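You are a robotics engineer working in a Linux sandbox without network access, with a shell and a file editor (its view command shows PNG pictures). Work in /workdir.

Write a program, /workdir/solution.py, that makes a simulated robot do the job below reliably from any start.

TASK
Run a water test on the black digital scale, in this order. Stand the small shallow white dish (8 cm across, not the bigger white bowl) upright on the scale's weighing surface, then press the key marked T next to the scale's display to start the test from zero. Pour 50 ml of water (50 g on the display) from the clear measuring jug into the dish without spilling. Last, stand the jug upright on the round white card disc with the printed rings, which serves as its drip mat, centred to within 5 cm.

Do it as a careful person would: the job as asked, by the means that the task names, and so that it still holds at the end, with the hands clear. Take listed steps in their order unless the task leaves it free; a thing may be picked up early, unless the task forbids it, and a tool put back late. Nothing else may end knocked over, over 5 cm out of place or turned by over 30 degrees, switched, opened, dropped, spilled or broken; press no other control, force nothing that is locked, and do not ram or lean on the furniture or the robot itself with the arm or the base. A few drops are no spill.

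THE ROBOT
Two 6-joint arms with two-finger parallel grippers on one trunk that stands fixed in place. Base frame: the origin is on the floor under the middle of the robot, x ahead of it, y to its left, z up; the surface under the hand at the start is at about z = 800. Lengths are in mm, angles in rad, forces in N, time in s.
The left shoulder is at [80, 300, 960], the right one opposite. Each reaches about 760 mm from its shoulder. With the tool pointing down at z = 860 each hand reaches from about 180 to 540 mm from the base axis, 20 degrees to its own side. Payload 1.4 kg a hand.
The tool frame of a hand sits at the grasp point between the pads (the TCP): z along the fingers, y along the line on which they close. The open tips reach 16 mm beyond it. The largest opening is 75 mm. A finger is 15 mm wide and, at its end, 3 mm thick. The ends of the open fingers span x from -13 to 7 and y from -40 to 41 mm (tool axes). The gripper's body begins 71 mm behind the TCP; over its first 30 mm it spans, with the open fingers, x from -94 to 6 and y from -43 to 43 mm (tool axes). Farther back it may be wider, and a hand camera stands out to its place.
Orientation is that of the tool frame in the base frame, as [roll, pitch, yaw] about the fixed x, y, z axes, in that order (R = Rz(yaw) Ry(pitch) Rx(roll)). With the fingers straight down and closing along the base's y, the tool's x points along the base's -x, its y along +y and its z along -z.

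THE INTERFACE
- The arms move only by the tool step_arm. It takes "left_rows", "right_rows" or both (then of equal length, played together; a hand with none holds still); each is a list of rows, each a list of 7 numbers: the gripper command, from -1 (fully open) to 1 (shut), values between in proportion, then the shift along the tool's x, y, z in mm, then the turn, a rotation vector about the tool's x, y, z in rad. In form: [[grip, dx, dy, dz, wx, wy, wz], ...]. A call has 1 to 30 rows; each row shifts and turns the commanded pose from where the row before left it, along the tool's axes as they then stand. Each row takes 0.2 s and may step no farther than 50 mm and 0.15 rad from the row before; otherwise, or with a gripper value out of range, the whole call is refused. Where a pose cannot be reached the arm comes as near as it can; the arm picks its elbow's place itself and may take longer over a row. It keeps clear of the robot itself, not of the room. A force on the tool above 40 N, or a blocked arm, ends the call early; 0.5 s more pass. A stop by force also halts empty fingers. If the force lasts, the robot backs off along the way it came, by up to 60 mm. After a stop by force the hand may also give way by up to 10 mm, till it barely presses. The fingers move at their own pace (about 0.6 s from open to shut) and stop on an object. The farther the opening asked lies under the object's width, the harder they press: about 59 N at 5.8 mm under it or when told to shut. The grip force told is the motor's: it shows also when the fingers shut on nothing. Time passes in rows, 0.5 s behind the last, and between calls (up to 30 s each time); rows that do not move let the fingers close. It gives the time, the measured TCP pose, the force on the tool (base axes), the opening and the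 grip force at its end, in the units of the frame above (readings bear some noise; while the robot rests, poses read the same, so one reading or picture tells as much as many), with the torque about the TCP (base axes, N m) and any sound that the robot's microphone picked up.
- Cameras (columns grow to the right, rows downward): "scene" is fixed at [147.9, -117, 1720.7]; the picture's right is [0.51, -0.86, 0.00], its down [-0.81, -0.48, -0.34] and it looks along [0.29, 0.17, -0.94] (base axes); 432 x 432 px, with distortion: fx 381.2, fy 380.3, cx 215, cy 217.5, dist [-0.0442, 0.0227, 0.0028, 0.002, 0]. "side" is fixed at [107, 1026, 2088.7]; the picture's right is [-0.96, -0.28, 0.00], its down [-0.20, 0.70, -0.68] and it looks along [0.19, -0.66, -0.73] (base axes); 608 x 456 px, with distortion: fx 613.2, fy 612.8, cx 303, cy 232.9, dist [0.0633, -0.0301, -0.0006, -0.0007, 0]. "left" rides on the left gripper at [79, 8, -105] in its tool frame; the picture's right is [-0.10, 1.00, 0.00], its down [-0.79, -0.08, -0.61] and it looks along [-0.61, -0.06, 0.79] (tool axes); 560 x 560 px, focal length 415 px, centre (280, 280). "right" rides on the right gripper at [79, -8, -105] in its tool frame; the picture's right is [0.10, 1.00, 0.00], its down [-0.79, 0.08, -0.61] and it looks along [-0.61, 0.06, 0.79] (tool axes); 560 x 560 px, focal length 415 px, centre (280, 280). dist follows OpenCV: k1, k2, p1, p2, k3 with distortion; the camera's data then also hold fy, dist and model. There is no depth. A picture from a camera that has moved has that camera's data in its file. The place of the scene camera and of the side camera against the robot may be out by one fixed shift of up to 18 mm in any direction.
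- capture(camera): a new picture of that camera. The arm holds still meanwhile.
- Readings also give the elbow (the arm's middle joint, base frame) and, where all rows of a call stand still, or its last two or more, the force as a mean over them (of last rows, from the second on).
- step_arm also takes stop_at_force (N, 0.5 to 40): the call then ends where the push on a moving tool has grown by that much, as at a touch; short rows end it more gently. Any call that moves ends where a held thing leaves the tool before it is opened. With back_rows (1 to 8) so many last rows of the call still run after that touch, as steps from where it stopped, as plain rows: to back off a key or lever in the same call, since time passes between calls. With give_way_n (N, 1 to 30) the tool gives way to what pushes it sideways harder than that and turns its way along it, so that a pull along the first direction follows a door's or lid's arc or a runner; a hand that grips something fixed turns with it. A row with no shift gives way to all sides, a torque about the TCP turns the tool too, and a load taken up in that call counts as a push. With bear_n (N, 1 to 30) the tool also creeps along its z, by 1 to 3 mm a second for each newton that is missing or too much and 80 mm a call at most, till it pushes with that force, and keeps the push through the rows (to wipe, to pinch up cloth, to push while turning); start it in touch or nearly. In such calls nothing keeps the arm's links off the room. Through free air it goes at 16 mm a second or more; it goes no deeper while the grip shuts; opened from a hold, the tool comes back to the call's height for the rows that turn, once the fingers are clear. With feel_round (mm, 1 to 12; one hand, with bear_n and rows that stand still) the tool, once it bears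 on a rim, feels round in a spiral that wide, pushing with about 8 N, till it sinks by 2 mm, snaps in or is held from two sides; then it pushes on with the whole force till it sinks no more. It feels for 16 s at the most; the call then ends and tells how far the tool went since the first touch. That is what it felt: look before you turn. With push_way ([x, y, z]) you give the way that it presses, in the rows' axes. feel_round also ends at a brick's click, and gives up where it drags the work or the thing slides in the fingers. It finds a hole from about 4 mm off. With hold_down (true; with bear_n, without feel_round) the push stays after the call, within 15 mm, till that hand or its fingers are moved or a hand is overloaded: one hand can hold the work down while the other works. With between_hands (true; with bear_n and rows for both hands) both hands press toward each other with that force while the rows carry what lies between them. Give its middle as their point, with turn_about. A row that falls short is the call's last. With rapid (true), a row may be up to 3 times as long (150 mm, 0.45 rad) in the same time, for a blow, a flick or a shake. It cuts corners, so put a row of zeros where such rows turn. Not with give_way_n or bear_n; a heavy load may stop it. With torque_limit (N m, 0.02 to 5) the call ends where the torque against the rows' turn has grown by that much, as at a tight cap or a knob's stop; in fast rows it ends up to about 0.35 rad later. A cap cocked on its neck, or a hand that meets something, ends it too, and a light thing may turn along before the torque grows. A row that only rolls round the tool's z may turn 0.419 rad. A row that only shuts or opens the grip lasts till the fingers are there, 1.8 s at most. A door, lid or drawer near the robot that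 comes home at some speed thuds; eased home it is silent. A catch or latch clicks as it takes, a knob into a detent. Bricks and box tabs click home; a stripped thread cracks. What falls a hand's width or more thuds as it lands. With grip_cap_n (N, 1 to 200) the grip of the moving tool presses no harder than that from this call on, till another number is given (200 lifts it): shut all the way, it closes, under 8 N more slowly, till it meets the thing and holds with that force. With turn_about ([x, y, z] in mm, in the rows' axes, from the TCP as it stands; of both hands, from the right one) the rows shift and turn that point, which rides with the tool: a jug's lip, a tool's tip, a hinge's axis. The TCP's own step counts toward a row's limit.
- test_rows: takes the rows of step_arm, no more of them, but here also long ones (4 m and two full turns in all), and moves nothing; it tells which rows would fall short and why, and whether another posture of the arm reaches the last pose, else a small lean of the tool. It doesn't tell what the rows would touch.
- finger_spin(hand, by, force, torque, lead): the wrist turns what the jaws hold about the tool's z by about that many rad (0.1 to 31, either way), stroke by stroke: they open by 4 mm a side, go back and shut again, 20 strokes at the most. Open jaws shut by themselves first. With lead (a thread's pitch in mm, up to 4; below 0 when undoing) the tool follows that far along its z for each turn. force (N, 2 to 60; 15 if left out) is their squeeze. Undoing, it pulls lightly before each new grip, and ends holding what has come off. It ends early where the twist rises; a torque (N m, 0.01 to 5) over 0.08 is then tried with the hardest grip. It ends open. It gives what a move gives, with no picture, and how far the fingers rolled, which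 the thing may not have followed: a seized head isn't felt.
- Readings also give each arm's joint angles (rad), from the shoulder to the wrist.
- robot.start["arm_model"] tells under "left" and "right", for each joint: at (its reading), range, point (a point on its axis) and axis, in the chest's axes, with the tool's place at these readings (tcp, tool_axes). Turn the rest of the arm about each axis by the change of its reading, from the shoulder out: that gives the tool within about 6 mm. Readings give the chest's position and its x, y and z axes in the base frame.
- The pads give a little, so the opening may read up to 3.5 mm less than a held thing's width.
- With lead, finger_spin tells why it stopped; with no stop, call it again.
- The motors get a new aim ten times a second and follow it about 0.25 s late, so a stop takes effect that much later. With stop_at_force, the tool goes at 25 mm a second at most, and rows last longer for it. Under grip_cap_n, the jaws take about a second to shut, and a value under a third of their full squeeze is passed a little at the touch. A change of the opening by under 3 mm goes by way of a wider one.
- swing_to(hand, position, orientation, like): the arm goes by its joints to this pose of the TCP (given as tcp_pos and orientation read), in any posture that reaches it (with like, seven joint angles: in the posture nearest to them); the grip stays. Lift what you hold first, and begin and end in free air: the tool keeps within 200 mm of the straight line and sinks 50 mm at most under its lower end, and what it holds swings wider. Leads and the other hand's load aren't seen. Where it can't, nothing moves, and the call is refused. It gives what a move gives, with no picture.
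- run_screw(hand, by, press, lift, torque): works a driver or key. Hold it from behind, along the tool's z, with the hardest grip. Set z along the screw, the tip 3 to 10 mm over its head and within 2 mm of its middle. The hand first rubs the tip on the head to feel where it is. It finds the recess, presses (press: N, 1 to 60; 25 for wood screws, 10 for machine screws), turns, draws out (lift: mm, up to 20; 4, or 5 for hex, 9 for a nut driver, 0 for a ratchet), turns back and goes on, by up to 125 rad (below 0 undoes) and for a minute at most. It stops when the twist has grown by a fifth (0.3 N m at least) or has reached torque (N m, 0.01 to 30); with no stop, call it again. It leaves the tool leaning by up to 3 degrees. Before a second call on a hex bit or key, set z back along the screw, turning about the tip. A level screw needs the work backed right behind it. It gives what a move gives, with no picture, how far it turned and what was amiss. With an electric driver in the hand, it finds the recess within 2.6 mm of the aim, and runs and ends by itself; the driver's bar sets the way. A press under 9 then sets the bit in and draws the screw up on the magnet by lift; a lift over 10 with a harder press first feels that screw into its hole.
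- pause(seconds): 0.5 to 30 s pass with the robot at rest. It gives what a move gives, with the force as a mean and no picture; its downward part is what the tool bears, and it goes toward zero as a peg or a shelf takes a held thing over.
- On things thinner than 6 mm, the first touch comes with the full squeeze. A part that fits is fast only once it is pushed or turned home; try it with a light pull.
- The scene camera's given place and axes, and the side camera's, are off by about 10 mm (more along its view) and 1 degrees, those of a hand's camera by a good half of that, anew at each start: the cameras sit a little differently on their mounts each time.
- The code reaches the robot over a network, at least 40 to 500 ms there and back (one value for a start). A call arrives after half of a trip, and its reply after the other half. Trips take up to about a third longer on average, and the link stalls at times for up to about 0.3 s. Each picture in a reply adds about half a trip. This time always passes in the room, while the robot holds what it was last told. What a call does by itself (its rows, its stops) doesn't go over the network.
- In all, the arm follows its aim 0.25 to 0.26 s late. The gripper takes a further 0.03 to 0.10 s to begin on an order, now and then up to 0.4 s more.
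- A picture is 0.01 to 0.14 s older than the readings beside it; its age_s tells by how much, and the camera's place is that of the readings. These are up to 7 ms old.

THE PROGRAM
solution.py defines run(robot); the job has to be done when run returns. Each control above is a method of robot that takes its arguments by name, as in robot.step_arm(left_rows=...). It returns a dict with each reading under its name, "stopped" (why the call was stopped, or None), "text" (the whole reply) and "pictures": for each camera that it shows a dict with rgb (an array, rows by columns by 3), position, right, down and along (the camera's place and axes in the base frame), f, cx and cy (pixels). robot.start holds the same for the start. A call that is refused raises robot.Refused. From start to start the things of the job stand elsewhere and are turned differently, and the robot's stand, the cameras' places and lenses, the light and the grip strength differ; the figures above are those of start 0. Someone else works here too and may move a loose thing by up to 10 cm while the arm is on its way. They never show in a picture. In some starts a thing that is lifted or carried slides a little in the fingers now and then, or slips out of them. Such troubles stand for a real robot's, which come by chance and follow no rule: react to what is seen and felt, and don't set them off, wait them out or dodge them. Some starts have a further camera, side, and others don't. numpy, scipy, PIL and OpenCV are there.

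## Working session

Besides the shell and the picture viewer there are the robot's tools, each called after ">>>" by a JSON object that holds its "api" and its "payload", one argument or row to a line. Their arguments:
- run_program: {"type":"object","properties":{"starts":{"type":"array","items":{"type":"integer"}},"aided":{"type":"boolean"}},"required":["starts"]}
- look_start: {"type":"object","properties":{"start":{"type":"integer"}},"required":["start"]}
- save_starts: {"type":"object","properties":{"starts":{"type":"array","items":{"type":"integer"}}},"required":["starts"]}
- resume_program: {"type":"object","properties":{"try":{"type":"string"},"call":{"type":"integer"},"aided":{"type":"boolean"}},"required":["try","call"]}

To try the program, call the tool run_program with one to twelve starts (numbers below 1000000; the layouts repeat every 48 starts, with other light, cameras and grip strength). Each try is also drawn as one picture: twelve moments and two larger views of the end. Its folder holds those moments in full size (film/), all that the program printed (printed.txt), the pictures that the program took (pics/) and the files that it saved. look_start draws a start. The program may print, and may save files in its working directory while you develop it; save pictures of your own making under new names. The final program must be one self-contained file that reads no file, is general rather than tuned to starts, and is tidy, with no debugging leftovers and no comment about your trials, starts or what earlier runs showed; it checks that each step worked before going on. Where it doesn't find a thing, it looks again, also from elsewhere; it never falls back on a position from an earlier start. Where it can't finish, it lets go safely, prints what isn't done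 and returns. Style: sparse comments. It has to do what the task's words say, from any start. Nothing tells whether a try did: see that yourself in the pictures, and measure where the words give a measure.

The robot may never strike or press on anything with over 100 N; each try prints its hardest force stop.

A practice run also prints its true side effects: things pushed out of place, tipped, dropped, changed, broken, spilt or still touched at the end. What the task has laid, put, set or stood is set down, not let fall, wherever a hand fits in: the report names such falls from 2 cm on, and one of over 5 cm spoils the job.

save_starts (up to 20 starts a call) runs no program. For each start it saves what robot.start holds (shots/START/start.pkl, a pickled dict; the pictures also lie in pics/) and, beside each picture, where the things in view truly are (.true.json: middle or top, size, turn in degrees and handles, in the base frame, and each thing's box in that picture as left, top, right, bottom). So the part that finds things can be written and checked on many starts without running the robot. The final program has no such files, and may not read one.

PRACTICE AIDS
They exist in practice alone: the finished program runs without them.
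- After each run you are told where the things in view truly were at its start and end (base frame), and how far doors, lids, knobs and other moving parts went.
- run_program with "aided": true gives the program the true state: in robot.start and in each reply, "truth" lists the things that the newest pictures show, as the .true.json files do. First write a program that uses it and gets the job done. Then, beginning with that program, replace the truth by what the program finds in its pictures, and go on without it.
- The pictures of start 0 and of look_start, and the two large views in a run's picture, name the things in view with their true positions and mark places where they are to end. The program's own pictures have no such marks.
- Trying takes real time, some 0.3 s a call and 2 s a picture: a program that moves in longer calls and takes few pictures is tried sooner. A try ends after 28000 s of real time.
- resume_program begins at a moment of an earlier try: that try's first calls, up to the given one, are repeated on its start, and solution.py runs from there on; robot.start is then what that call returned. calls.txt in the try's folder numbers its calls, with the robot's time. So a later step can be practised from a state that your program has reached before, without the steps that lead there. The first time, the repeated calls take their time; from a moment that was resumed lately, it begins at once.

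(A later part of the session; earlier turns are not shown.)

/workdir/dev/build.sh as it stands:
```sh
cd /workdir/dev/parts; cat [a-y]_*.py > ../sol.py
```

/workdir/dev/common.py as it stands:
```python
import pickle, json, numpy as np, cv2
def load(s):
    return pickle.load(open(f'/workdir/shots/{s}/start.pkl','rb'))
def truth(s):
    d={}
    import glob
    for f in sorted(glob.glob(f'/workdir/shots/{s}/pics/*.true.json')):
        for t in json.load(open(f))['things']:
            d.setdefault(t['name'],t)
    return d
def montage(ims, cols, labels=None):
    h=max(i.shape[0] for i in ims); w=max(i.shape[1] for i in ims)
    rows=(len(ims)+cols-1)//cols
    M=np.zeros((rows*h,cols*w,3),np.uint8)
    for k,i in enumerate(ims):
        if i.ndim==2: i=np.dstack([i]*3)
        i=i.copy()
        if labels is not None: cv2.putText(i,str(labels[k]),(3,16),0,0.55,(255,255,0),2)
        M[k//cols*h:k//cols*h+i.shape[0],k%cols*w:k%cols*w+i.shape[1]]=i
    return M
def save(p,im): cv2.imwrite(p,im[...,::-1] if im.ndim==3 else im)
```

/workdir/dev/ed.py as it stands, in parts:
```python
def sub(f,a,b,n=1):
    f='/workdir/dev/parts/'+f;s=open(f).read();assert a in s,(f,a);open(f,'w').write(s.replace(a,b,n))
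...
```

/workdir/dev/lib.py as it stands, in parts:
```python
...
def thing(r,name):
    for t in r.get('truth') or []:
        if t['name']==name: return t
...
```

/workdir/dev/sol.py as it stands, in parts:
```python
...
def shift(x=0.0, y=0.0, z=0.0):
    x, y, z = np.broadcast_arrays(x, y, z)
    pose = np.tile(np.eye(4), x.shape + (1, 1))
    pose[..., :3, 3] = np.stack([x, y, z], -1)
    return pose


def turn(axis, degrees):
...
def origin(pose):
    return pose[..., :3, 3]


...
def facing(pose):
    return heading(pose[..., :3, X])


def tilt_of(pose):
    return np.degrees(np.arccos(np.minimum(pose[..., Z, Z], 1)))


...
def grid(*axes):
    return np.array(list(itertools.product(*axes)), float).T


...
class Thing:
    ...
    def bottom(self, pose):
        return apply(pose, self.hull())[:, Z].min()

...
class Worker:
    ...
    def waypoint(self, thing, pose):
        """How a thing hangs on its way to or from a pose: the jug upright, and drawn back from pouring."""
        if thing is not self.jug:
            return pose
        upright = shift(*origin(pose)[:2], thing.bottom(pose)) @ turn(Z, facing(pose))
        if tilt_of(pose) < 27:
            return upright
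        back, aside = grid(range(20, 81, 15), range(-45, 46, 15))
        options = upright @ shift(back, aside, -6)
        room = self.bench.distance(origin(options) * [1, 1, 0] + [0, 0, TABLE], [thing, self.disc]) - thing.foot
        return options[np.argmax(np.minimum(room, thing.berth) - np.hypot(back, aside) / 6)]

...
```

```bash
cd /workdir; cat dev/wrap.py; cat dev/brief.py; cat dev/lg.py; cat dev/rv.py
```

```text
"development wrapper: logs what the program sees against the truth"
import sys,pickle,time,os,traceback,numpy as np,sol,sv
from sol import *
np.set_printoptions(suppress=True,precision=1,linewidth=200)
NAMES={'dish':'dip dish','disc':'braiding disc','jug':'measuring jug','scale':'kitchen scale pan'}
class S: pass
s=S()
def log(*a): print(f'{s.clock:6.1f} #{s.n}','  '*len(s.stack),*a,file=s.f,flush=True)
class Proxy:
    def __init__(p,r): p.r=r;p.start=r.start;p.Refused=r.Refused;p.take(r.start)
    def take(p,r):
        for t in r.get('truth') or []:
            o=s.T.get(t['name'])
            if o and 'centre' in t and t['name'] in NAMES.values() and s.job and not any(a.held and NAMES[a.held.name]==t['name'] for a in s.job.arms.values()) and norm(np.subtract(t['centre'],o['centre']))>2.5: log('MOVED',t['name'],o['centre'],o['yaw'],'->',t['centre'],t['yaw'],t['tilt'])
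            if o and 'centre' in t and t['name'] not in NAMES.values() and t['name'] in('gift box','spray bottle','sponge','bead bowl','copper wire reel','steel bench block','rubber stamp','kitchen scale','tweezers','silver bangle') and norm(np.subtract(t['centre'],o['centre']))>1.5: log('KNOCK',t['name'],o['centre'],'->',t['centre'])
            s.T[t['name']]=t
        s.clock=r.get('clock',s.clock)
    def __getattr__(p,n):
        def f(**k):
            r=getattr(p.r,n)(**k);s.n+=1;p.take(r)
            for a in s.job.arms.values() if s.job else ():
                if n=='step_arm' and a.hand+'_rows' in k and a.held is s.job.jug and a.grip[2,2]>-.5 and a.lifted:
                    import blk;blk.S=SHOULDER[a.hand];a.reply=r;f=blk.feat(a.sent,a.reading(),r[a.hand+'_force']);s.lags.append((round(f['lag']),round(f['m']),s.n))
            if r['stopped']: log('STOPPED',r['stopped'])
            for l in r['text'].split('\n'):
                if any(w in l for w in('reach','heard','short')): log('TEXT',l[:160])
            return r
        return f
def true(t):
    if NAMES[t.name] in s.T: return sv.truepose(s.T,t.name)
def e(t,P):
    T=s.T.get(NAMES.get(t.name))
    if not T: return f'{origin(P)} {heading(P[:3,0]):.0f}'
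    if t.name=='scale': return f'err {sv.err(P,true(t))}'
    c=apply(P,{'jug':(14.7,0,72.5),'dish':(0,0,15),'disc':(0,0,1)}[t.name])
    return f"err {c-T['centre']} tilt {np.degrees(np.arccos(min(P[2,2],1))):.0f}/{T['tilt']}"+(f" yaw {wrap(heading(P[:3,0])-T['yaw']):.0f}" if t.name=='jug' else '')
def hook(cls,name,after=None,quiet=False):
    f=getattr(cls,name)
    def g(self,*a,**k):
        if not quiet: log(name,*[getattr(x,'name',None) or getattr(x,'hand','') for x in a])
        if name in('dose','pour','stand_jug','tare','place_dish'): snapshot()
        if name==STOP_AT: s.job.right.follow=s.job.left.follow=lambda *a,**k:None;raise SystemExit
        s.stack.append(name)
        try: r=f(self,*a,**k)
        except Failure as x:
            if not getattr(x,'seen',0): x.seen=1;log('FAIL',x)
            raise
        finally: s.stack.pop()
        try:
            if after: after(self,r,*a)
        except Exception as x: log('LOGERR',name,repr(x))
        return r
    setattr(cls,name,g)
def state(tag,arm):
    t=arm.held
    log(tag,'off',origin(arm.pose)-origin(arm.aim),np.degrees(rotvec(arm.pose@inv(arm.aim))),'gap',arm.gap,f'lag {norm(origin(arm.sent)-origin(arm.reading())):.0f}',*(('held',e(t,arm.pose@inv(arm.grip)),s.T.get(NAMES[t.name],{}).get('foot_top_z','')) if t else ()))
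def matched(tag):
    def f(t,r,*a):
        if 'search' not in s.stack and 'weigh' not in s.stack: log(tag,t.name,f'{r[1]:.2f}',e(t,r[0]))
    return f
def looked(arm,v,*a):
    s.views.append(dict(n=s.n,hand=arm.hand,camera=v.camera,joints=v.joints,gap=arm.gap,stack=list(s.stack),T=dict(s.T),tool=arm.pose,grip=arm.grip,poses={t.name:t.pose for t in s.job.things},right=s.job.right.pose,rgrip=s.job.right.grip))
def snapshot():
    import copy
    j=s.job;keep=[(o,o.robot) for o in (j,j.left,j.right)];views=[(a,a.view) for a in j.arms.values()]
    for o,_ in keep: o.robot=None
    for a,v in views: a.view=copy.copy(v or j.left.view);a.view.slopes={};a.view.rgb=None
    pickle.dump(j,open(f'snap{s.n}.pkl','wb'))
    for o,r in keep: o.robot=r
    for a,v in views: a.view=v
def restore(robot,path):
    begin();j=s.job=pickle.load(open(path,'rb'));p=Proxy(robot);j.robot=j.left.robot=j.right.robot=p
    return j
def begin(): s.f=open('log.txt','w');s.clock=0;s.n=0;s.stack=[];s.T={};s.job=None;s.views=[];s.lags=[]
def end():
    import resource;log('END','lag',sorted(s.lags)[-2:],'m',sorted(s.lags,key=lambda l:l[1])[-2:],'rss',resource.getrusage(0).ru_maxrss//1000);pickle.dump(s.views,open('views.pkl','wb'))
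STOP_AT=None
class Done(BaseException): pass
def install():
    for n in('prepare','place_dish','tare','pour','stand_jug','take_jug','shift_jug','locate','watch','dose','survey','set_down','review'): hook(Job,n)
    hook(Job,'grasp',lambda j,r,arm,*a:state('grasped',arm))
    hook(Job,'carry',lambda j,r,arm,*a:state('carried',arm),True)
    hook(Job,'measure_grip',lambda j,r,arm,*a:state('measured',arm),True)
    _rel=Job.release
    def rel(j,arm):
        t=arm.held;_rel(j,arm);log('released',e(t,t.pose))
    Job.release=rel
    hook(Job,'confirm',None,True)
    hook(Arm,'settle',lambda arm,*a:state('settled',arm),True)
    hook(Arm,'set_opening',lambda arm,r,*a:state(f'opening {a[0]}',arm),True)
    hook(Arm,'look',looked,True)
    hook(Disc,'glimpse',lambda t,r,*a:log('glimpse',f'{r[1]:.2f}',e(t,r[0])),True)
    for n in('search','refine','fit'): hook(Thing,n,matched(n),True)
    hook(Calibration,'fit',lambda c,r:(log(f'cal {r:.2f}',c.values),pickle.dump(c.values,open('cal.pkl','wb'))),True)
    def weighed(j,r,*_):
        a=j.pourer;log('g',r,*((f'aim {np.degrees(np.arccos((a.aim@inv(a.grip))[2,2])):.2f} at {np.degrees(np.arccos(min(1,(a.pose@inv(a.grip))[2,2]))):.2f}',e(a.held,a.pose@inv(a.grip))) if a.held else ()))
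    hook(Job,'weigh',weighed,True)
    init=Job.__init__
    def init2(j,r): init(j,r);s.job=j
    Job.__init__=init2
install()
def upright(P,z): return shift(*origin(P)[:2],z)@turn(Z,facing(P))
_carry=Job.carry
def carry(j,arm,goal,land=False):
    t=arm.held;key=t.name+('-land' if land else '')+('-rim' if t is j.jug and arm.grip[2,2]<-.5 else '')
    if key in s.drops:
        gap=s.drops.pop(key);start=upright(arm.aim@inv(arm.grip),TABLE+24);end=upright(j.waypoint(t,goal),TABLE+24)
        p=between(start,end,.5)
        if gap is not None:
            e=end.copy();e[:2,3]=j.scale.pose[:2,3];ps=straight([start,end,e],2);p=shift(z=6)@ps[np.argmax(j.scale.outline(apply(inv(j.scale.pose),origin(ps)))<gap)]
        _carry(j,arm,p);arm.held=None;arm.set_opening(t.opening,3);arm.weight=0;arm.line(shift(z=25)@arm.aim@shift(z=-50));arm.set_opening(0,5);arm.held=t
        raise Failure('EMULATED drop '+key)
    return _carry(j,arm,goal,land)
Job.carry=carry
def drops(robot):
    import json;from common import truth
    D=json.load(open('/workdir/dev/drops.json'));T={t['name']:t for t in robot.start.get('truth') or []}
    for k,v in D.items():
        U=truth(int(k));N=[n for n in('dip dish','measuring jug','braiding disc') if n in T and n in U]
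        if N and all(norm(np.subtract(T[n]['centre'],U[n]['centre']))<2 for n in N): return v
    return {}
def run(robot):
    s.drops=drops(robot)
    begin()
    try: sol.run(Proxy(robot))
    except SystemExit: pass
    except BaseException: log('CRASH',traceback.format_exc());print('CRASH')
    finally: end()
"brief.py run : a few lines a try"
import sys,re,glob,numpy as np
for r in sys.argv[1:]:
    for d in sorted(glob.glob(f'/workdir/runs/{r}*')):
        try: L=[re.sub(r'\[ +','[',re.sub(r' +',' ',l.strip())) for l in open(d+'/log.txt')]
        except Exception: print('==',d,'no log');continue
        print('==',d.split('/')[-1]);S={};G=[];E={}
        for l in L:
            w=l.split()
            if len(w)<3: continue
            if w[2] in('FAIL','STOPPED','CRASH','END','KNOCK') or w[2]=='TEXT' and 'click' not in l or w[2]=='survey' and float(w[0])>60: print('  ',l[:150])
            if w[2] in('search','fit'): S.setdefault(w[2][0]+w[3],[]).append(float(w[4]))
            if w[2]=='g' and len(w)>7: G.append((w[3],w[7][:4]))
            m=re.search(r'err \[([^\]]*)\]',l)
            if m and (w[2] in('grasped','carried','measured','released') or w[2]=='search' and float(w[0])>105):
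                e=np.array(m[1].split(),float)[:3];k=w[2][:4]+(w[3][:2] if w[2]=='search' else '');E[k]=max(E.get(k,(0,'')),(round(np.linalg.norm(e)),w[1]))
        on=[i for i,g in enumerate(G) if g[0]!='0']
        print('   min',' '.join(f'{k}:{min(v):.2f}' for k,v in S.items()),'| err',' '.join(f'{k}:{v[0]}{v[1]}' for k,v in E.items()),'| onset',G[on[0]] if on else None,G[-1:])
"lg.py run [from] : condensed log"
import sys,re,glob
for r in sys.argv[1:]:
    r,_,k=r.partition(':')
    for d in sorted(glob.glob(f'/workdir/runs/{r}*')):
        print('==',d.split('/')[-1],open(d+'/printed.txt').read().strip().replace('\n',' | '))
        G=[];on=not k
        for l in open(d+'/log.txt'):
            w=l.split()
            if len(w)>2 and w[2]==k: on=True
            if not on: continue
            if len(w)>3 and w[2]=='g': G.append(w[3]+('@'+w[7][:4] if len(w)>7 and (not G or w[7]!=last) else ''));last=w[7] if len(w)>7 else '';continue
            if G: print('    g',' '.join(G));G=[]
            if len(w)>2 and w[2] in('settled','opening','refine','measured','watch'): continue
            print(re.sub(r'\[ +','[',re.sub(r'(?<=\S) +',' ',l.rstrip()))[:170])
"views of a logged run"
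import pickle,glob,cv2,numpy as np,sol,sv,sys
from common import save,montage
class A: pass
def load(run):
    V=pickle.load(open(f'/workdir/runs/{run}/views.pkl','rb'))
    fs=[f for f in sorted(glob.glob(f'/workdir/runs/{run}/pics/*.png'),key=lambda f:int(f.split('/')[-1].split('_')[0])) if ('left' in f or 'right' in f) and '/000_' not in f]
    fs=fs[-len(V):]
    for d,f in zip(V,fs): d['file']=f
    return {d['n']:d for d in V}
def view(d):
    C=d['camera'];p=dict(rgb=cv2.imread(d['file'])[...,::-1],f=415.2,cx=280.,cy=280.,position=C[:3,3],right=C[:3,0],down=C[:3,1],along=C[:3,2])
    v=sol.View(p);v.free=sol.finger_mask(np.linalg.inv(d['tool'])@C,d['gap'],v.lens,v.free.shape);return v
TH={'dish':sol.Dish(),'disc':sol.Disc(),'scale':sol.Scale(),'jug':sol.Jug()}
def true(d,n):
    if n in('dish','jug'):
        t=d['T']['dip dish' if n=='dish' else 'measuring jug']
        if n=='dish': return sol.shift(*t['centre'][:2],t['centre'][2]-15)
        return sol.shift(*t['centre'])@sol.turn(2,t['yaw'])@sol.turn(1,-t['tilt'])@sol.shift(-14.7,0,-72.5)
    return sv.truepose(d['T'],n)
if __name__=='__main__':
    # rv.py cols size thing run:n,n,n ...
    ims=[];L=[]
    for a in sys.argv[4:]:
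        run,ns=a.split(':');V=load(run)
        for n in ns.split(','):
            d=V[int(n)];v=view(d);im=v.rgb.astype(np.uint8).copy()
            if sys.argv[3] in TH: im=sv.draw(v,TH[sys.argv[3]],true(d,sys.argv[3]))
            k=int(sys.argv[2]);ims.append(cv2.resize(im,(k,k),interpolation=cv2.INTER_AREA));L.append(run[9:]+':'+n)
    save('m.png',montage(ims,int(sys.argv[1]),L))
```

```bash
cd /workdir; ls runs/045_start16; python dev/brief.py runs/045_start16 2>&1 | cut -c1-220 | head -80
```

```text
cal.pkl
calls.txt
film
film.png
log.txt
pics
printed.txt
snap113.pkl
snap129.pkl
snap189.pkl
snap229.pkl
snap286.pkl
snap50.pkl
snap60.pkl
snap86.pkl
solution.py
views.pkl
```

```bash
cd /workdir/dev; python lg.py 045_start16 | cut -c1-200 | head -110
```

```text
== 045_start16 the dish is not where it was | the left arm was stopped: stopped in row 1 (left hand): the held thing left the tool; the commanded pose is now the measured one | EMULATED drop jug | the
   0.0 #0 prepare
   2.4 #1 TEXT left hand out of reach, approached as far as the arm can: row 9 (row 9: the arm would meet the robot's body; short by 18.0 mm and 0.0 rad)
  13.7 #5 survey
  70.8 #49 cal 0.95 [-0.2 0. -0.5 -2.2 -1.5 0.2 -4.2 1.2 13.8 -0.2 0.6 0.8 0.1 0.5 -1.7 0.3 0.2 -0. 0.1 1.2 0.5 -2.5 3.7 -14.7 0.2 0.2 0. -0.1 -0.5 -2.6]
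  70.8 #50 search scale 0.88 err [14.4 -1.2 -0.1]
  70.8 #50 search scale 0.81 err [-3.4 -0.8 -0.5]
  70.8 #50 search dish 0.70 err [16. 1. 0.] tilt 0/0
  70.8 #50 search dish 0.71 err [-0.7 -0.3 0. ] tilt 0/0
  70.8 #50 search disc 0.81 err [14.3 -2.3 0. ] tilt 0/0
  70.8 #50 search disc 0.74 err [-3.7 0.3 0. ] tilt 0/0
  70.8 #50 search jug 0.49 err [10.9 -5.9 0.5] tilt 0/0 yaw -0
  70.8 #50 search jug 0.58 err [-0.5 0.4 0.5] tilt 0/0 yaw -1
  70.8 #50 search None 0.61 [641.4 354.2 800. ] 3
  70.8 #50 search None 0.38 [630.1 -496.7 800. ] 75
  70.8 #50 place_dish
  70.8 #50 locate left dish
 104.9 #53 search dish 0.76 err [-0.7 0.4 0. ] tilt 0/0
 104.9 #53 grasp left dish left
 108.6 #58 MOVED dip dish [521.0, 403.0, 815.0] -84.0 -> [465.0, 347.0, 815.0] -89.0 0
 110.1 #59 MOVED dip dish [465.0, 347.0, 815.0] -89.0 -> [456.0, 337.0, 815.0] -89.0 0
 110.1 #59 FAIL the dish is not where it was
 112.6 #60 place_dish
 112.6 #60 locate left dish
 115.6 #63 search dish 0.75 err [-0.7 1.6 0. ] tilt 0/0
 118.5 #66 search dish 0.79 err [-1.4 0.9 0. ] tilt 0/0
 118.5 #66 grasp left dish left
 133.6 #79 grasped off [0.3 1. 0.3] [-0. 0. 0.4] gap 10.0 lag 19 held err [0.2 1.4 0.3] tilt 0/1 [799.0, 831.0]
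 141.4 #81 carried off [-9.4 -7.7 5.8] [-0.3 -0.1 0.2] gap 10.0 lag 23 held err [-1.1 1.7 -3.1] tilt 2/4 [843.0, 880.0]
 142.9 #82 STOPPED stopped in row 1 (left hand): the held thing left the tool; the commanded pose is now the measured one
 142.9 #82 FAIL the left arm was stopped: stopped in row 1 (left hand): the held thing left the tool; the commanded pose is now the measured one
 142.9 #82 set_down left
 150.8 #84 carried off [1.2 1.5 11.5] [0.9 -0.8 0.5] gap 2.9 lag 17 held err [-1.7 2.2 10.1] tilt 1/1 [799.0, 832.0]
 155.2 #86 released err [-3. -0.8 0. ] tilt 0/0
 155.2 #86 place_dish
 155.2 #86 locate left dish
 158.8 #89 search dish 0.78 err [-0.6 -0.5 0. ] tilt 0/0
 158.8 #89 grasp left dish left
 174.1 #102 grasped off [3. 0.7 5.4] [0.4 -0.5 0. ] gap 4.2 lag 6 held err [-1.6 2.6 5.7] tilt 1/1 [800.0, 831.0]
 181.0 #103 carried off [3.1 -0.7 4.5] [-0.3 -0.8 0.3] gap 2.3 lag 7 held err [-6.5 2.8 8.9] tilt 3/2 [832.0, 865.0]
 183.8 #107 fit dish 0.75 err [-1.3 3.2 -0.1] tilt 1/0
 183.8 #107 set_down left
 186.7 #108 carried off [-3.2 0.8 2.4] [-0.3 0.5 0.3] gap 2.3 lag 8 held err [-2.1 3.2 0.1] tilt 2/3 [816.0, 852.0]
 191.5 #110 released err [1.6 2. 0. ] tilt 0/0
 191.5 #110 locate left dish
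 195.3 #113 search dish 0.75 err [-4.4 0.3 0. ] tilt 0/0
 195.3 #113 tare
 198.1 #116 search scale 0.92 err [-1.9 -0.1 0. ]
 205.6 #122 TEXT heard: click
 210.2 #126 search scale 0.93 err [-2.5 1.3 0. ]
    g 0 0 0
 210.2 #129 pour
 210.2 #129 take_jug left
 216.4 #130 locate right jug
 226.4 #136 search jug 0.57 err [-0.7 1.1 0.5] tilt 0/0 yaw -1
 226.4 #136 shift_jug right
 226.4 #136 grasp right jug left
 252.1 #154 grasped off [1.8 1.6 1.6] [0.8 -0.3 0. ] gap 4.8 lag 5 held err [-0.6 3.4 1.7] tilt 1/1 yaw 3 [800.0, 946.0]
 252.1 #154 set_down right
 264.4 #156 carried off [-0.9 0.2 8. ] [0.5 -0.3 0.4] gap 4.8 lag 9 held err [-4.7 0.5 3.5] tilt 1/2 yaw 2 [798.0, 952.0]
 264.4 #157 MOVED measuring jug [418.0, 64.0, 875.0] 14.0 -> [421.0, 63.0, 872.0] 13.0 0
 269.6 #158 released err [-6.9 1.1 0.5] tilt 0/0 yaw 3
 273.9 #159 locate left jug
 284.3 #165 search jug 0.51 err [-1.6 -1.7 0.5] tilt 0/0 yaw 1
 284.3 #165 grasp left jug right
 309.4 #180 grasped off [2. -0.3 2.8] [0.3 0.2 0.7] gap 9.9 lag 3 held err [2.6 -1.9 2.5] tilt 0/0 yaw 2 [800.0, 946.0]
 314.2 #183 search scale 0.80 err [-1.6 0.5 -0.3]
 314.2 #183 search dish 0.71 err [-0.8 0.6 0. ] tilt 0/0
 321.5 #184 carried off [-0.3 0. 2.6] [0.4 0. 0.1] gap 9.8 lag 58 held err [3.3 2.6 1.6] tilt 0/2 yaw 3 [827.0, 979.0]
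 321.5 #185 MOVED measuring jug [555.0, 253.0, 903.0] 120.0 -> [573.0, 266.0, 887.0] 103.0 5
 323.0 #186 MOVED measuring jug [573.0, 266.0, 887.0] 103.0 -> [572.0, 277.0, 879.0] 110.0 15
 326.4 #187 FAIL EMULATED drop jug
 331.3 #189 released err [-79.9 -47.7 3.3] tilt 19/15 yaw 11
 331.3 #189 pour
 331.3 #189 take_jug left
 338.1 #191 locate left jug
 348.7 #197 search jug 0.54 err [-1.7 -0.7 0. ] tilt 15/15 yaw 1
 356.1 #203 search jug 0.49 err [-2.3 -0.5 -2.3] tilt 16/15 yaw -0
 356.1 #203 grasp left jug right
 384.2 #219 grasped off [0.2 -0.1 1.7] [-0.4 -0.5 0.3] gap 9.6 lag 6 held err [-1.8 -0.4 0.2] tilt 16/15 yaw 0 [783.0, 975.0]
 389.2 #222 search scale 0.77 err [-0.9 -0.1 -0.8]
 389.2 #222 search dish 0.67 err [-0.8 1. 0. ] tilt 0/0
 396.0 #223 carried off [2.5 -1.5 -0.6] [-0.1 0.2 -0.5] gap 9.6 lag 46 held err [-4.8 -2.3 -7.3] tilt 33/35 yaw -1 [833.0, 1054.0]
 396.0 #224 search dish 0.69 err [-1.1 0. 0. ] tilt 0/0
 396.0 #224 fit jug 0.45 err [-0.5 0.8 -2.1] tilt 33/35 yaw 1
 399.6 #228 fit jug 0.47 err [-0.6 1.2 -2. ] tilt 39/40 yaw 2
    g 0@39.3
 399.6 #229 dose
    g 0@40.7 0@41.9 0@43.2 0@43.9 0@44.8 0@46.2 0@46.6 0@48.1 0@48.8 0@49.8 0@51.2 0@52.3 4@52.8 6 7 9 9 14@53.5 16 17 18 19 24@54.1 26 28 28 30 31 32 37@54.7 39 41 43 44 49@48.1 49 49
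 430.3 #286 stand_jug
 430.3 #286 take_jug right
 434.2 #287 set_down left
 440.8 #288 carried off [3.8 3.3 16.4] [-1.3 -2.9 0.9] gap 9.6 lag 12 held err [-0.2 9.6 14.2] tilt 17/17 yaw 2 [782.0, 978.0]
 445.8 #290 released err [-6.7 5.5 0.3] tilt 14/17 yaw 2
 448.8 #291 locate left jug
 460.6 #297 search jug 0.48 err [-1.9 -0.1 -0.8] tilt 18/17 yaw -0
 460.6 #297 shift_jug left
 460.6 #297 grasp left jug right
 488.7 #315 grasped off [2.2 -0.5 2. ] [-0.2 -0.6 -0.3] gap 5.3 lag 11 held err [-0.3 -3. 0.8] tilt 18/17 yaw -1 [780.0, 979.0]
 488.7 #315 set_down left
 504.9 #318 carried off [2.8 -1.9 20.3] [-1.9 -1.9 -0.3] gap 4.5 lag 8 held err [-5.6 4.7 13.6] tilt 3/5 yaw 2 [798.0, 957.0]
 504.9 #319 MOVED measuring jug [484.0, -73.0, 877.0] -21.0 -> [489.0, -73.0, 872.0] -19.0 0
 509.2 #320 released err [-15.1 8.2 0.5] tilt 0/0 yaw -0
 513.7 #321 locate right jug
 525.1 #327 search jug 0.57 err [-0.3 1.4 0.5] tilt 0/0 yaw -0
 525.1 #327 grasp right jug left
 549.6 #346 grasped off [0.3 0.2 -0.4] [0.4 0.8 -0.6] gap 9.8 lag 3 held err [1.2 1.5 0.4] tilt 1/0 yaw -1 [800.0, 946.0]
 549.6 #346 set_down right
 556.1 #347 carried off [0.2 -0.2 3.7] [0.9 -0.5 -0.5] gap 9.8 lag 12 held err [1.8 2.5 1. ] tilt 1/2 yaw -2 [800.0, 952.0]
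 556.1 #348 MOVED measuring jug [662.0, -73.0, 876.0] -57.0 -> [664.0, -74.0, 874.0] -58.0 0
```

```bash
cd /workdir/dev; cp -r parts parts_045; cat ed.py; python - <<'E'
from ed import *
sub('parts/f_robot.py','''        """How a thing hangs on its way to or from a pose: the jug upright, and drawn back from pouring."""
        if thing is not self.jug:
            return pose
        upright = shift(*origin(pose)[:2], thing.bottom(pose)) @ turn(Z, facing(pose))
        if tilt_of(pose) < 27:
            return upright
        back, aside = grid(range(20, 81, 15), range(-45, 46, 15))
        options = upright @ shift(back, aside, -6)
''','''        """How a thing hangs on its way to or from a pose: a pouring jug upright and drawn back."""
        if thing is not self.jug or tilt_of(pose) < 27:
            return pose
        back, aside = grid(range(20, 81, 15), range(-45, 46, 15))
        options = shift(*origin(pose)[:2], thing.bottom(pose)) @ turn(Z, facing(pose)) @ shift(back, aside, -6)
''')
E
sh build.sh; echo '{"6":{"jug":25}}' > drops.json; grep -n "waypoint" sol.py wrap.py mock.py
```

```text
def sub(f,a,b,n=1):
    f='/workdir/dev/parts/'+f;s=open(f).read();assert a in s,(f,a);open(f,'w').write(s.replace(a,b,n))
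def cut(f,a,b,new):
    f='/workdir/dev/parts/'+f;s=open(f).read();i=s.index(a);j=s.index(b,i) if b else len(s);open(f,'w').write(s[:i]+new+s[j:])
sol.py:1127:    def waypoint(self, thing, pose):
sol.py:1159:        first, last, bow = self.lowest_way(arm, [self.waypoint(thing, pose) for pose in (start, goal)])
wrap.py:107:        gap=s.drops.pop(key);start=upright(arm.aim@inv(arm.grip),TABLE+24);end=upright(j.waypoint(t,goal),TABLE+24)Traceback (most recent call last):
  File "<stdin>", line 2, in <module>
  File "/workdir/dev/ed.py", line 2, in sub
    f='/workdir/dev/parts/'+f;s=open(f).read();assert a in s,(f,a);open(f,'w').write(s.replace(a,b,n))
                                ~~~~^^^
FileNotFoundError: [Errno 2] No such file or directory: '/workdir/dev/parts/parts/f_robot.py'
```

```bash
cd /workdir/dev; python - <<'E'
from ed import *
sub('f_robot.py','''        """How a thing hangs on its way to or from a pose: the jug upright, and drawn back from pouring."""
        if thing is not self.jug:
            return pose
        upright = shift(*origin(pose)[:2], thing.bottom(pose)) @ turn(Z, facing(pose))
        if tilt_of(pose) < 27:
            return upright
        back, aside = grid(range(20, 81, 15), range(-45, 46, 15))
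        options = upright @ shift(back, aside, -6)
''','''        """How a thing hangs on its way to or from a pose: a pouring jug upright and drawn back."""
        if thing is not self.jug or tilt_of(pose) < 27:
            return pose
        back, aside = grid(range(20, 81, 15), range(-45, 46, 15))
        options = shift(*origin(pose)[:2], thing.bottom(pose)) @ turn(Z, facing(pose)) @ shift(back, aside, -6)
''')
E
sh build.sh; timeout 500 python mock.py 6 16 2>&1 | tail -8
```

```text
6 done r sh 1 t 349 cpu 4 dish [-0.  0.] off 4 room:4car aim:4 table:4gra arms:173pou clutter:63car things:4car lag:-44car heldclut:26car v:-18car z:-41car jug:14car
16 done l sh 2 t 461 cpu 6 dish [-0.  0.] off 4 room:3rel aim:3rel table:4gra arms:178gra clutter:59pre things:5car lag:-44car heldclut:20car v:-26car z:-41car jug:13pou
```

>>> {"api": "run_program", "payload": {
  "starts": [6,18,39,46],
  "aided": true
}}

```text
start 6: the program ran to its end; ended at 404 s after 336 calls; force stops 0; side effects: none; picture: runs/046_start6/film.png
truly, at the start (base frame, mm): dip dish middle [427.0, 280.0, 815.0], turned 72.0 degrees; kitchen scale pan top [658.0, 40.0, 818.0], turned -90.0 degrees; kitchen scale tare button middle [554.0, -15.0, 819.0], slid to -0.0 (shut 0.0, open 2.0); measuring jug middle [559.0, -350.0, 872.0], turned -19.0 degrees; braiding disc middle [721.0, -276.0, 801.0], turned 85.0 degrees; spray bottle middle [405.0, 525.0, 935.0], turned -180.0 degrees; gift box lid middle [645.0, 255.0, 824.0], turned -86.0 degrees; gift box middle [645.0, 255.0, 815.0], turned -86.0 degrees; sponge middle [515.0, 525.0, 816.0]; spray bottle trigger middle [442.0, 525.0, 1025.0], turned to -0.0 degrees (shut 0.0, open 20.0); silver bangle middle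 [645.0, 430.0, 804.0], turned -90.0 degrees; resin pendant middle [713.0, 373.0, 803.0], turned -30.0 degrees; copper wire reel middle [740.0, 285.0, 810.0], turned -90.0 degrees; silver ring middle [715.0, 430.0, 803.0], turned -90.0 degrees; kitchen scale middle [640.0, 40.0, 809.0], turned -90.0 degrees; steel bench block middle [645.0, -570.0, 810.0], turned -85.0 degrees
truly, at the end (base frame, mm): dip dish middle [656.0, 41.0, 833.0], turned 65.0 degrees; kitchen scale pan top [658.0, 40.0, 818.0], turned -90.0 degrees; kitchen scale tare button middle [554.0, -15.0, 819.0], slid to -0.0 (shut 0.0, open 2.0); measuring jug middle [715.0, -284.0, 874.0], turned -118.0 degrees; braiding disc middle [721.0, -276.0, 801.0], turned 85.0 degrees; spray bottle trigger middle [442.0, 525.0, 1025.0], turned to -0.0 degrees (shut 0.0, open 20.0); spray bottle middle [405.0, 525.0, 935.0], turned -180.0 degrees
truly, parts that move: kitchen scale tare button slides from 0 (shut) to 2 (open) mm: -0 at the start, -0 to 1.3 on the way, -0 at the end; spray bottle trigger turns from 0 (shut) to 20 (open) degrees: -0 at the start, -0 to -0 on the way, -0 at the end; eye pin bag zip turns from 0 (shut) to 80 (open) degrees: -0 at the start, -0 to -0 on the way, -0 at the end; tweezer leg turns from 0 (shut) to 8 (open) degrees: -0 at the start, -0 to -0 on the way, -0 at the end; amber bracelet fifth link turns from 0 (shut) to 100 (open) degrees: 0 at the start, 0 to 0 on the way, 0 at the end; green bag zip turns from 0 (shut) to 80 (open) degrees: -0 at the start, -0 to -0 on the way, -0 at the end; dark bracelet last link turns from 0 (shut) to 100 (open) degrees: -0 at the start, -0 to -0 on the way, -0 at the end; dark bracelet fifth link turns from 0 (shut) to 100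 (open) degrees: -0 at the start, -0 to -0 on the way, -0 at the end
the dish is not where it was
EMULATED drop jug
the display shows 50 g
done

start 18: the program ran to its end; ended at 345 s after 235 calls; force stops 0; side effects: none; picture: runs/046_start18/film.png
truly, at the start (base frame, mm): dip dish middle [448.0, 159.0, 815.0], turned 115.0 degrees; kitchen scale pan top [708.0, -10.0, 818.0], turned -90.0 degrees; kitchen scale tare button middle [604.0, -65.0, 819.0], slid to -0.0 (shut 0.0, open 2.0); measuring jug middle [451.0, -235.0, 872.0], turned 75.0 degrees; braiding disc middle [617.0, -164.0, 801.0], turned -2.0 degrees; spray bottle middle [455.0, 475.0, 935.0], turned -180.0 degrees; sponge middle [565.0, 475.0, 816.0]; gift box lid middle [695.0, 205.0, 824.0], turned -86.0 degrees; silver bangle middle [695.0, 380.0, 804.0], turned -90.0 degrees; gift box middle [695.0, 205.0, 815.0], turned -86.0 degrees; resin pendant middle [763.0, 323.0, 803.0], turned -30.0 degrees; silver ring middle [765.0, 380.0, 803.0], turned -90.0 degrees; copper wire reel middle [790.0, 235.0, 810.0], turned -90.0 degrees; kitchen scale middle [690.0, -10.0, 809.0], turned -90.0 degrees; steel bench block middle [695.0, -620.0, 810.0], turned -85.0 degrees
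truly, at the end (base frame, mm): dip dish middle [696.0, -6.0, 833.0], turned 110.0 degrees; kitchen scale pan top [708.0, -10.0, 818.0], turned -90.0 degrees; kitchen scale tare button middle [604.0, -65.0, 819.0], slid to -0.0 (shut 0.0, open 2.0); measuring jug middle [602.0, -169.0, 874.0], turned -109.0 degrees; braiding disc middle [617.0, -164.0, 801.0], turned -2.0 degrees; spray bottle middle [455.0, 475.0, 935.0], turned -180.0 degrees
truly, parts that move: kitchen scale tare button slides from 0 (shut) to 2 (open) mm: -0 at the start, -0 to 0.4 on the way, -0 at the end; spray bottle trigger turns from 0 (shut) to 20 (open) degrees: -0 at the start, -0 to -0 on the way, -0 at the end; tweezer leg turns from 0 (shut) to 8 (open) degrees: -0 at the start, -0 to -0 on the way, -0 at the end; eye pin bag zip turns from 0 (shut) to 80 (open) degrees: -0 at the start, -0 to -0 on the way, -0 at the end; dark bracelet last link turns from 0 (shut) to 100 (open) degrees: -0 at the start, -0 to -0 on the way, -0 at the end
the display shows 49 g
done

start 39: the program ran to its end; ended at 519 s after 300 calls; force stops 0; side effects: none; picture: runs/046_start39/film.png
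truly, at the start (base frame, mm): dip dish middle [476.0, 328.0, 815.0], turned -134.0 degrees; kitchen scale pan top [758.0, 140.0, 818.0], turned -90.0 degrees; kitchen scale tare button middle [654.0, 85.0, 819.0], slid to -0.0 (shut 0.0, open 2.0); measuring jug middle [492.0, -189.0, 872.0], turned -167.0 degrees; braiding disc middle [777.0, -80.0, 801.0], turned 13.0 degrees; spray bottle middle [505.0, 625.0, 935.0], turned -180.0 degrees; spray bottle trigger middle [542.0, 625.0, 1025.0], turned to -0.0 degrees (shut 0.0, open 20.0); sponge middle [615.0, 625.0, 816.0]; chasing hammer middle [473.0, -697.0, 812.0], turned 88.0 degrees
truly, at the end (base frame, mm): dip dish middle [744.0, 149.0, 833.0], turned 164.0 degrees; kitchen scale pan top [758.0, 140.0, 818.0], turned -90.0 degrees; kitchen scale tare button middle [654.0, 85.0, 819.0], slid to -0.0 (shut 0.0, open 2.0); measuring jug middle [744.0, -101.0, 874.0], turned -93.0 degrees; braiding disc middle [777.0, -80.0, 801.0], turned 13.0 degrees
truly, parts that move: kitchen scale tare button slides from 0 (shut) to 2 (open) mm: -0 at the start, -0 to 1.9 on the way, -0 at the end; spray bottle trigger turns from 0 (shut) to 20 (open) degrees: -0 at the start, -0 to -0 on the way, -0 at the end; tweezer leg turns from 0 (shut) to 8 (open) degrees: -0 at the start, -0 to -0 on the way, -0 at the end; head pin bag zip turns from 0 (shut) to 80 (open) degrees: -0 at the start, -0 to -0 on the way, -0 at the end; amber bracelet first link turns from 0 (shut) to 100 (open) degrees: -0 at the start, -0 to -0 on the way, -0 at the end; eye pin bag zip turns from 0 (shut) to 80 (open) degrees: -0 at the start, -0 to -0 on the way, -0 at the end; dark bracelet last link turns from 0 (shut) to 100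 (open) degrees: -0 at the start, -0 to -0 on the way, -0 at the end; green bag zip turns from 0 (shut) to 80 (open) degrees: -0 at the start, -0 to -0 on the way, -0 at the end
the display shows 51 g
done

start 46: the program ran to its end; ended at 323 s after 260 calls; force stops 0; side effects: none; picture: runs/046_start46/film.png
truly, at the start (base frame, mm): dip dish middle [451.0, 176.0, 815.0], turned -108.0 degrees; kitchen scale pan top [658.0, -60.0, 818.0], turned -90.0 degrees; kitchen scale tare button middle [554.0, -115.0, 819.0], slid to -0.0 (shut 0.0, open 2.0); measuring jug middle [400.0, -222.0, 872.0], turned 24.0 degrees; braiding disc middle [681.0, -254.0, 801.0], turned -128.0 degrees; spray bottle middle [405.0, 425.0, 935.0], turned -180.0 degrees; sponge middle [515.0, 425.0, 816.0]; spray bottle trigger middle [442.0, 425.0, 1025.0], turned to -0.0 degrees (shut 0.0, open 20.0); silver bangle middle [645.0, 330.0, 804.0], turned -90.0 degrees; kitchen scale middle [640.0, -60.0, 809.0], turned -90.0 degrees; gift box lid middle [645.0, 155.0, 824.0], turned -86.0 degrees; gift box middle [645.0, 155.0, 815.0], turned -86.0 degrees; crimp bead packet middle [795.0, -246.0, 802.0], turned -90.0 degrees; resin pendant middle [713.0, 273.0, 803.0], turned -30.0 degrees; eye pin bag middle [818.0, -308.0, 801.0], turned -90.0 degrees; silver ring middle [715.0, 330.0, 803.0], turned -90.0 degrees
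truly, at the end (base frame, mm): dip dish middle [662.0, -56.0, 833.0], turned -146.0 degrees; kitchen scale pan top [658.0, -60.0, 818.0], turned -90.0 degrees; kitchen scale tare button middle [554.0, -115.0, 819.0], slid to -0.0 (shut 0.0, open 2.0); measuring jug middle [672.0, -262.0, 874.0], turned -115.0 degrees; braiding disc middle [681.0, -254.0, 801.0], turned -128.0 degrees; spray bottle trigger middle [442.0, 425.0, 1025.0], turned to -0.0 degrees (shut 0.0, open 20.0); spray bottle middle [405.0, 425.0, 935.0], turned -180.0 degrees; sponge middle [515.0, 425.0, 816.0]
truly, parts that move: kitchen scale tare button slides from 0 (shut) to 2 (open) mm: -0 at the start, -0 to 0.4 on the way, -0 at the end; spray bottle trigger turns from 0 (shut) to 20 (open) degrees: -0 at the start, -0 to -0 on the way, -0 at the end; dark bracelet last link turns from 0 (shut) to 100 (open) degrees: -0 at the start, -0 to -0 on the way, -0 at the end; tweezer leg turns from 0 (shut) to 8 (open) degrees: -0 at the start, -0 to -0 on the way, -0 at the end; amber bracelet first link turns from 0 (shut) to 100 (open) degrees: -0 at the start, -0 to -0 on the way, -0 at the end; amber bracelet second link turns from 0 (shut) to 100 (open) degrees: -0 at the start, -0 to -0 on the way, -0 at the end; head pin bag zip turns from 0 (shut) to 80 (open) degrees: -0 at the start, -0 to -0 on the way, -0 at the end; green bag zip turns from 0 (shut) to 80 (open) degrees: -0 at the start, -0 to -0 on the way, -0 at the end
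the dish is not where it was
the display shows 51 g
done
```

```bash
cd /workdir/dev; echo '{}' > drops.json; cp sol.py good_046.py; python brief.py 046
```

```text
== 046_start18
   344.5 #235 END lag [(50, -26, 212), (50, -25, 213)] m [(50, -25, 213), (48, -23, 217)] rss 460
   min sscale:0.80 sdish:0.70 sdisc:0.74 sjug:0.43 sNone:0.52 fdish:0.79 fjug:0.36 | err gras:5#143 carr:9#68 meas:9#151 rele:9#221 seardi:5#77 searsc:4#92 searju:4#227 | onset ('5', '53.6') [('49', '48.0')]
== 046_start39
   518.6 #300 END lag [(52, -24, 200), (53, -17, 204)] m [(52, -24, 200), (53, -17, 204)] rss 469
   min sscale:0.78 sdish:0.68 sdisc:0.80 sjug:0.39 sNone:0.42 fdish:0.55 fjug:0.34 | err seardi:5#296 gras:3#283 carr:6#66 meas:4#68 rele:12#118 searsc:4#90 searju:2#292 | onset ('2', '52.5') [('51', '48.4')]
== 046_start46
   104.3 #58 FAIL the dish is not where it was
   323.2 #260 END lag [(44, -32, 237), (46, -30, 242)] m [(37, -20, 177), (41, -19, 155)] rss 490
   min sscale:0.82 sdish:0.73 sdisc:0.83 sjug:0.38 sNone:0.50 fdish:0.54 fjug:0.38 | err seardi:4#256 gras:5#126 carr:7#128 meas:6#80 rele:9#83 searsc:4#89 searju:2#252 | onset ('11', '54.1') [('51', '48.3')]
== 046_start6
   102.8 #58 FAIL the dish is not where it was
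   258.5 #169 FAIL EMULATED drop jug
   404.0 #336 END lag [(48, -21, 314), (53, -3, 166)] m [(36, -20, 207), (53, -3, 166)] rss 493
   min sscale:0.78 sdish:0.71 sdisc:0.77 sjug:0.47 sNone:0.39 fdish:0.74 fjug:0.37 | err seardi:6#205 gras:8#79 carr:8#81 meas:4#208 rele:48#171 searsc:5#203 searju:3#185 | onset ('6', '53.4') [('50', '48.3')]
```

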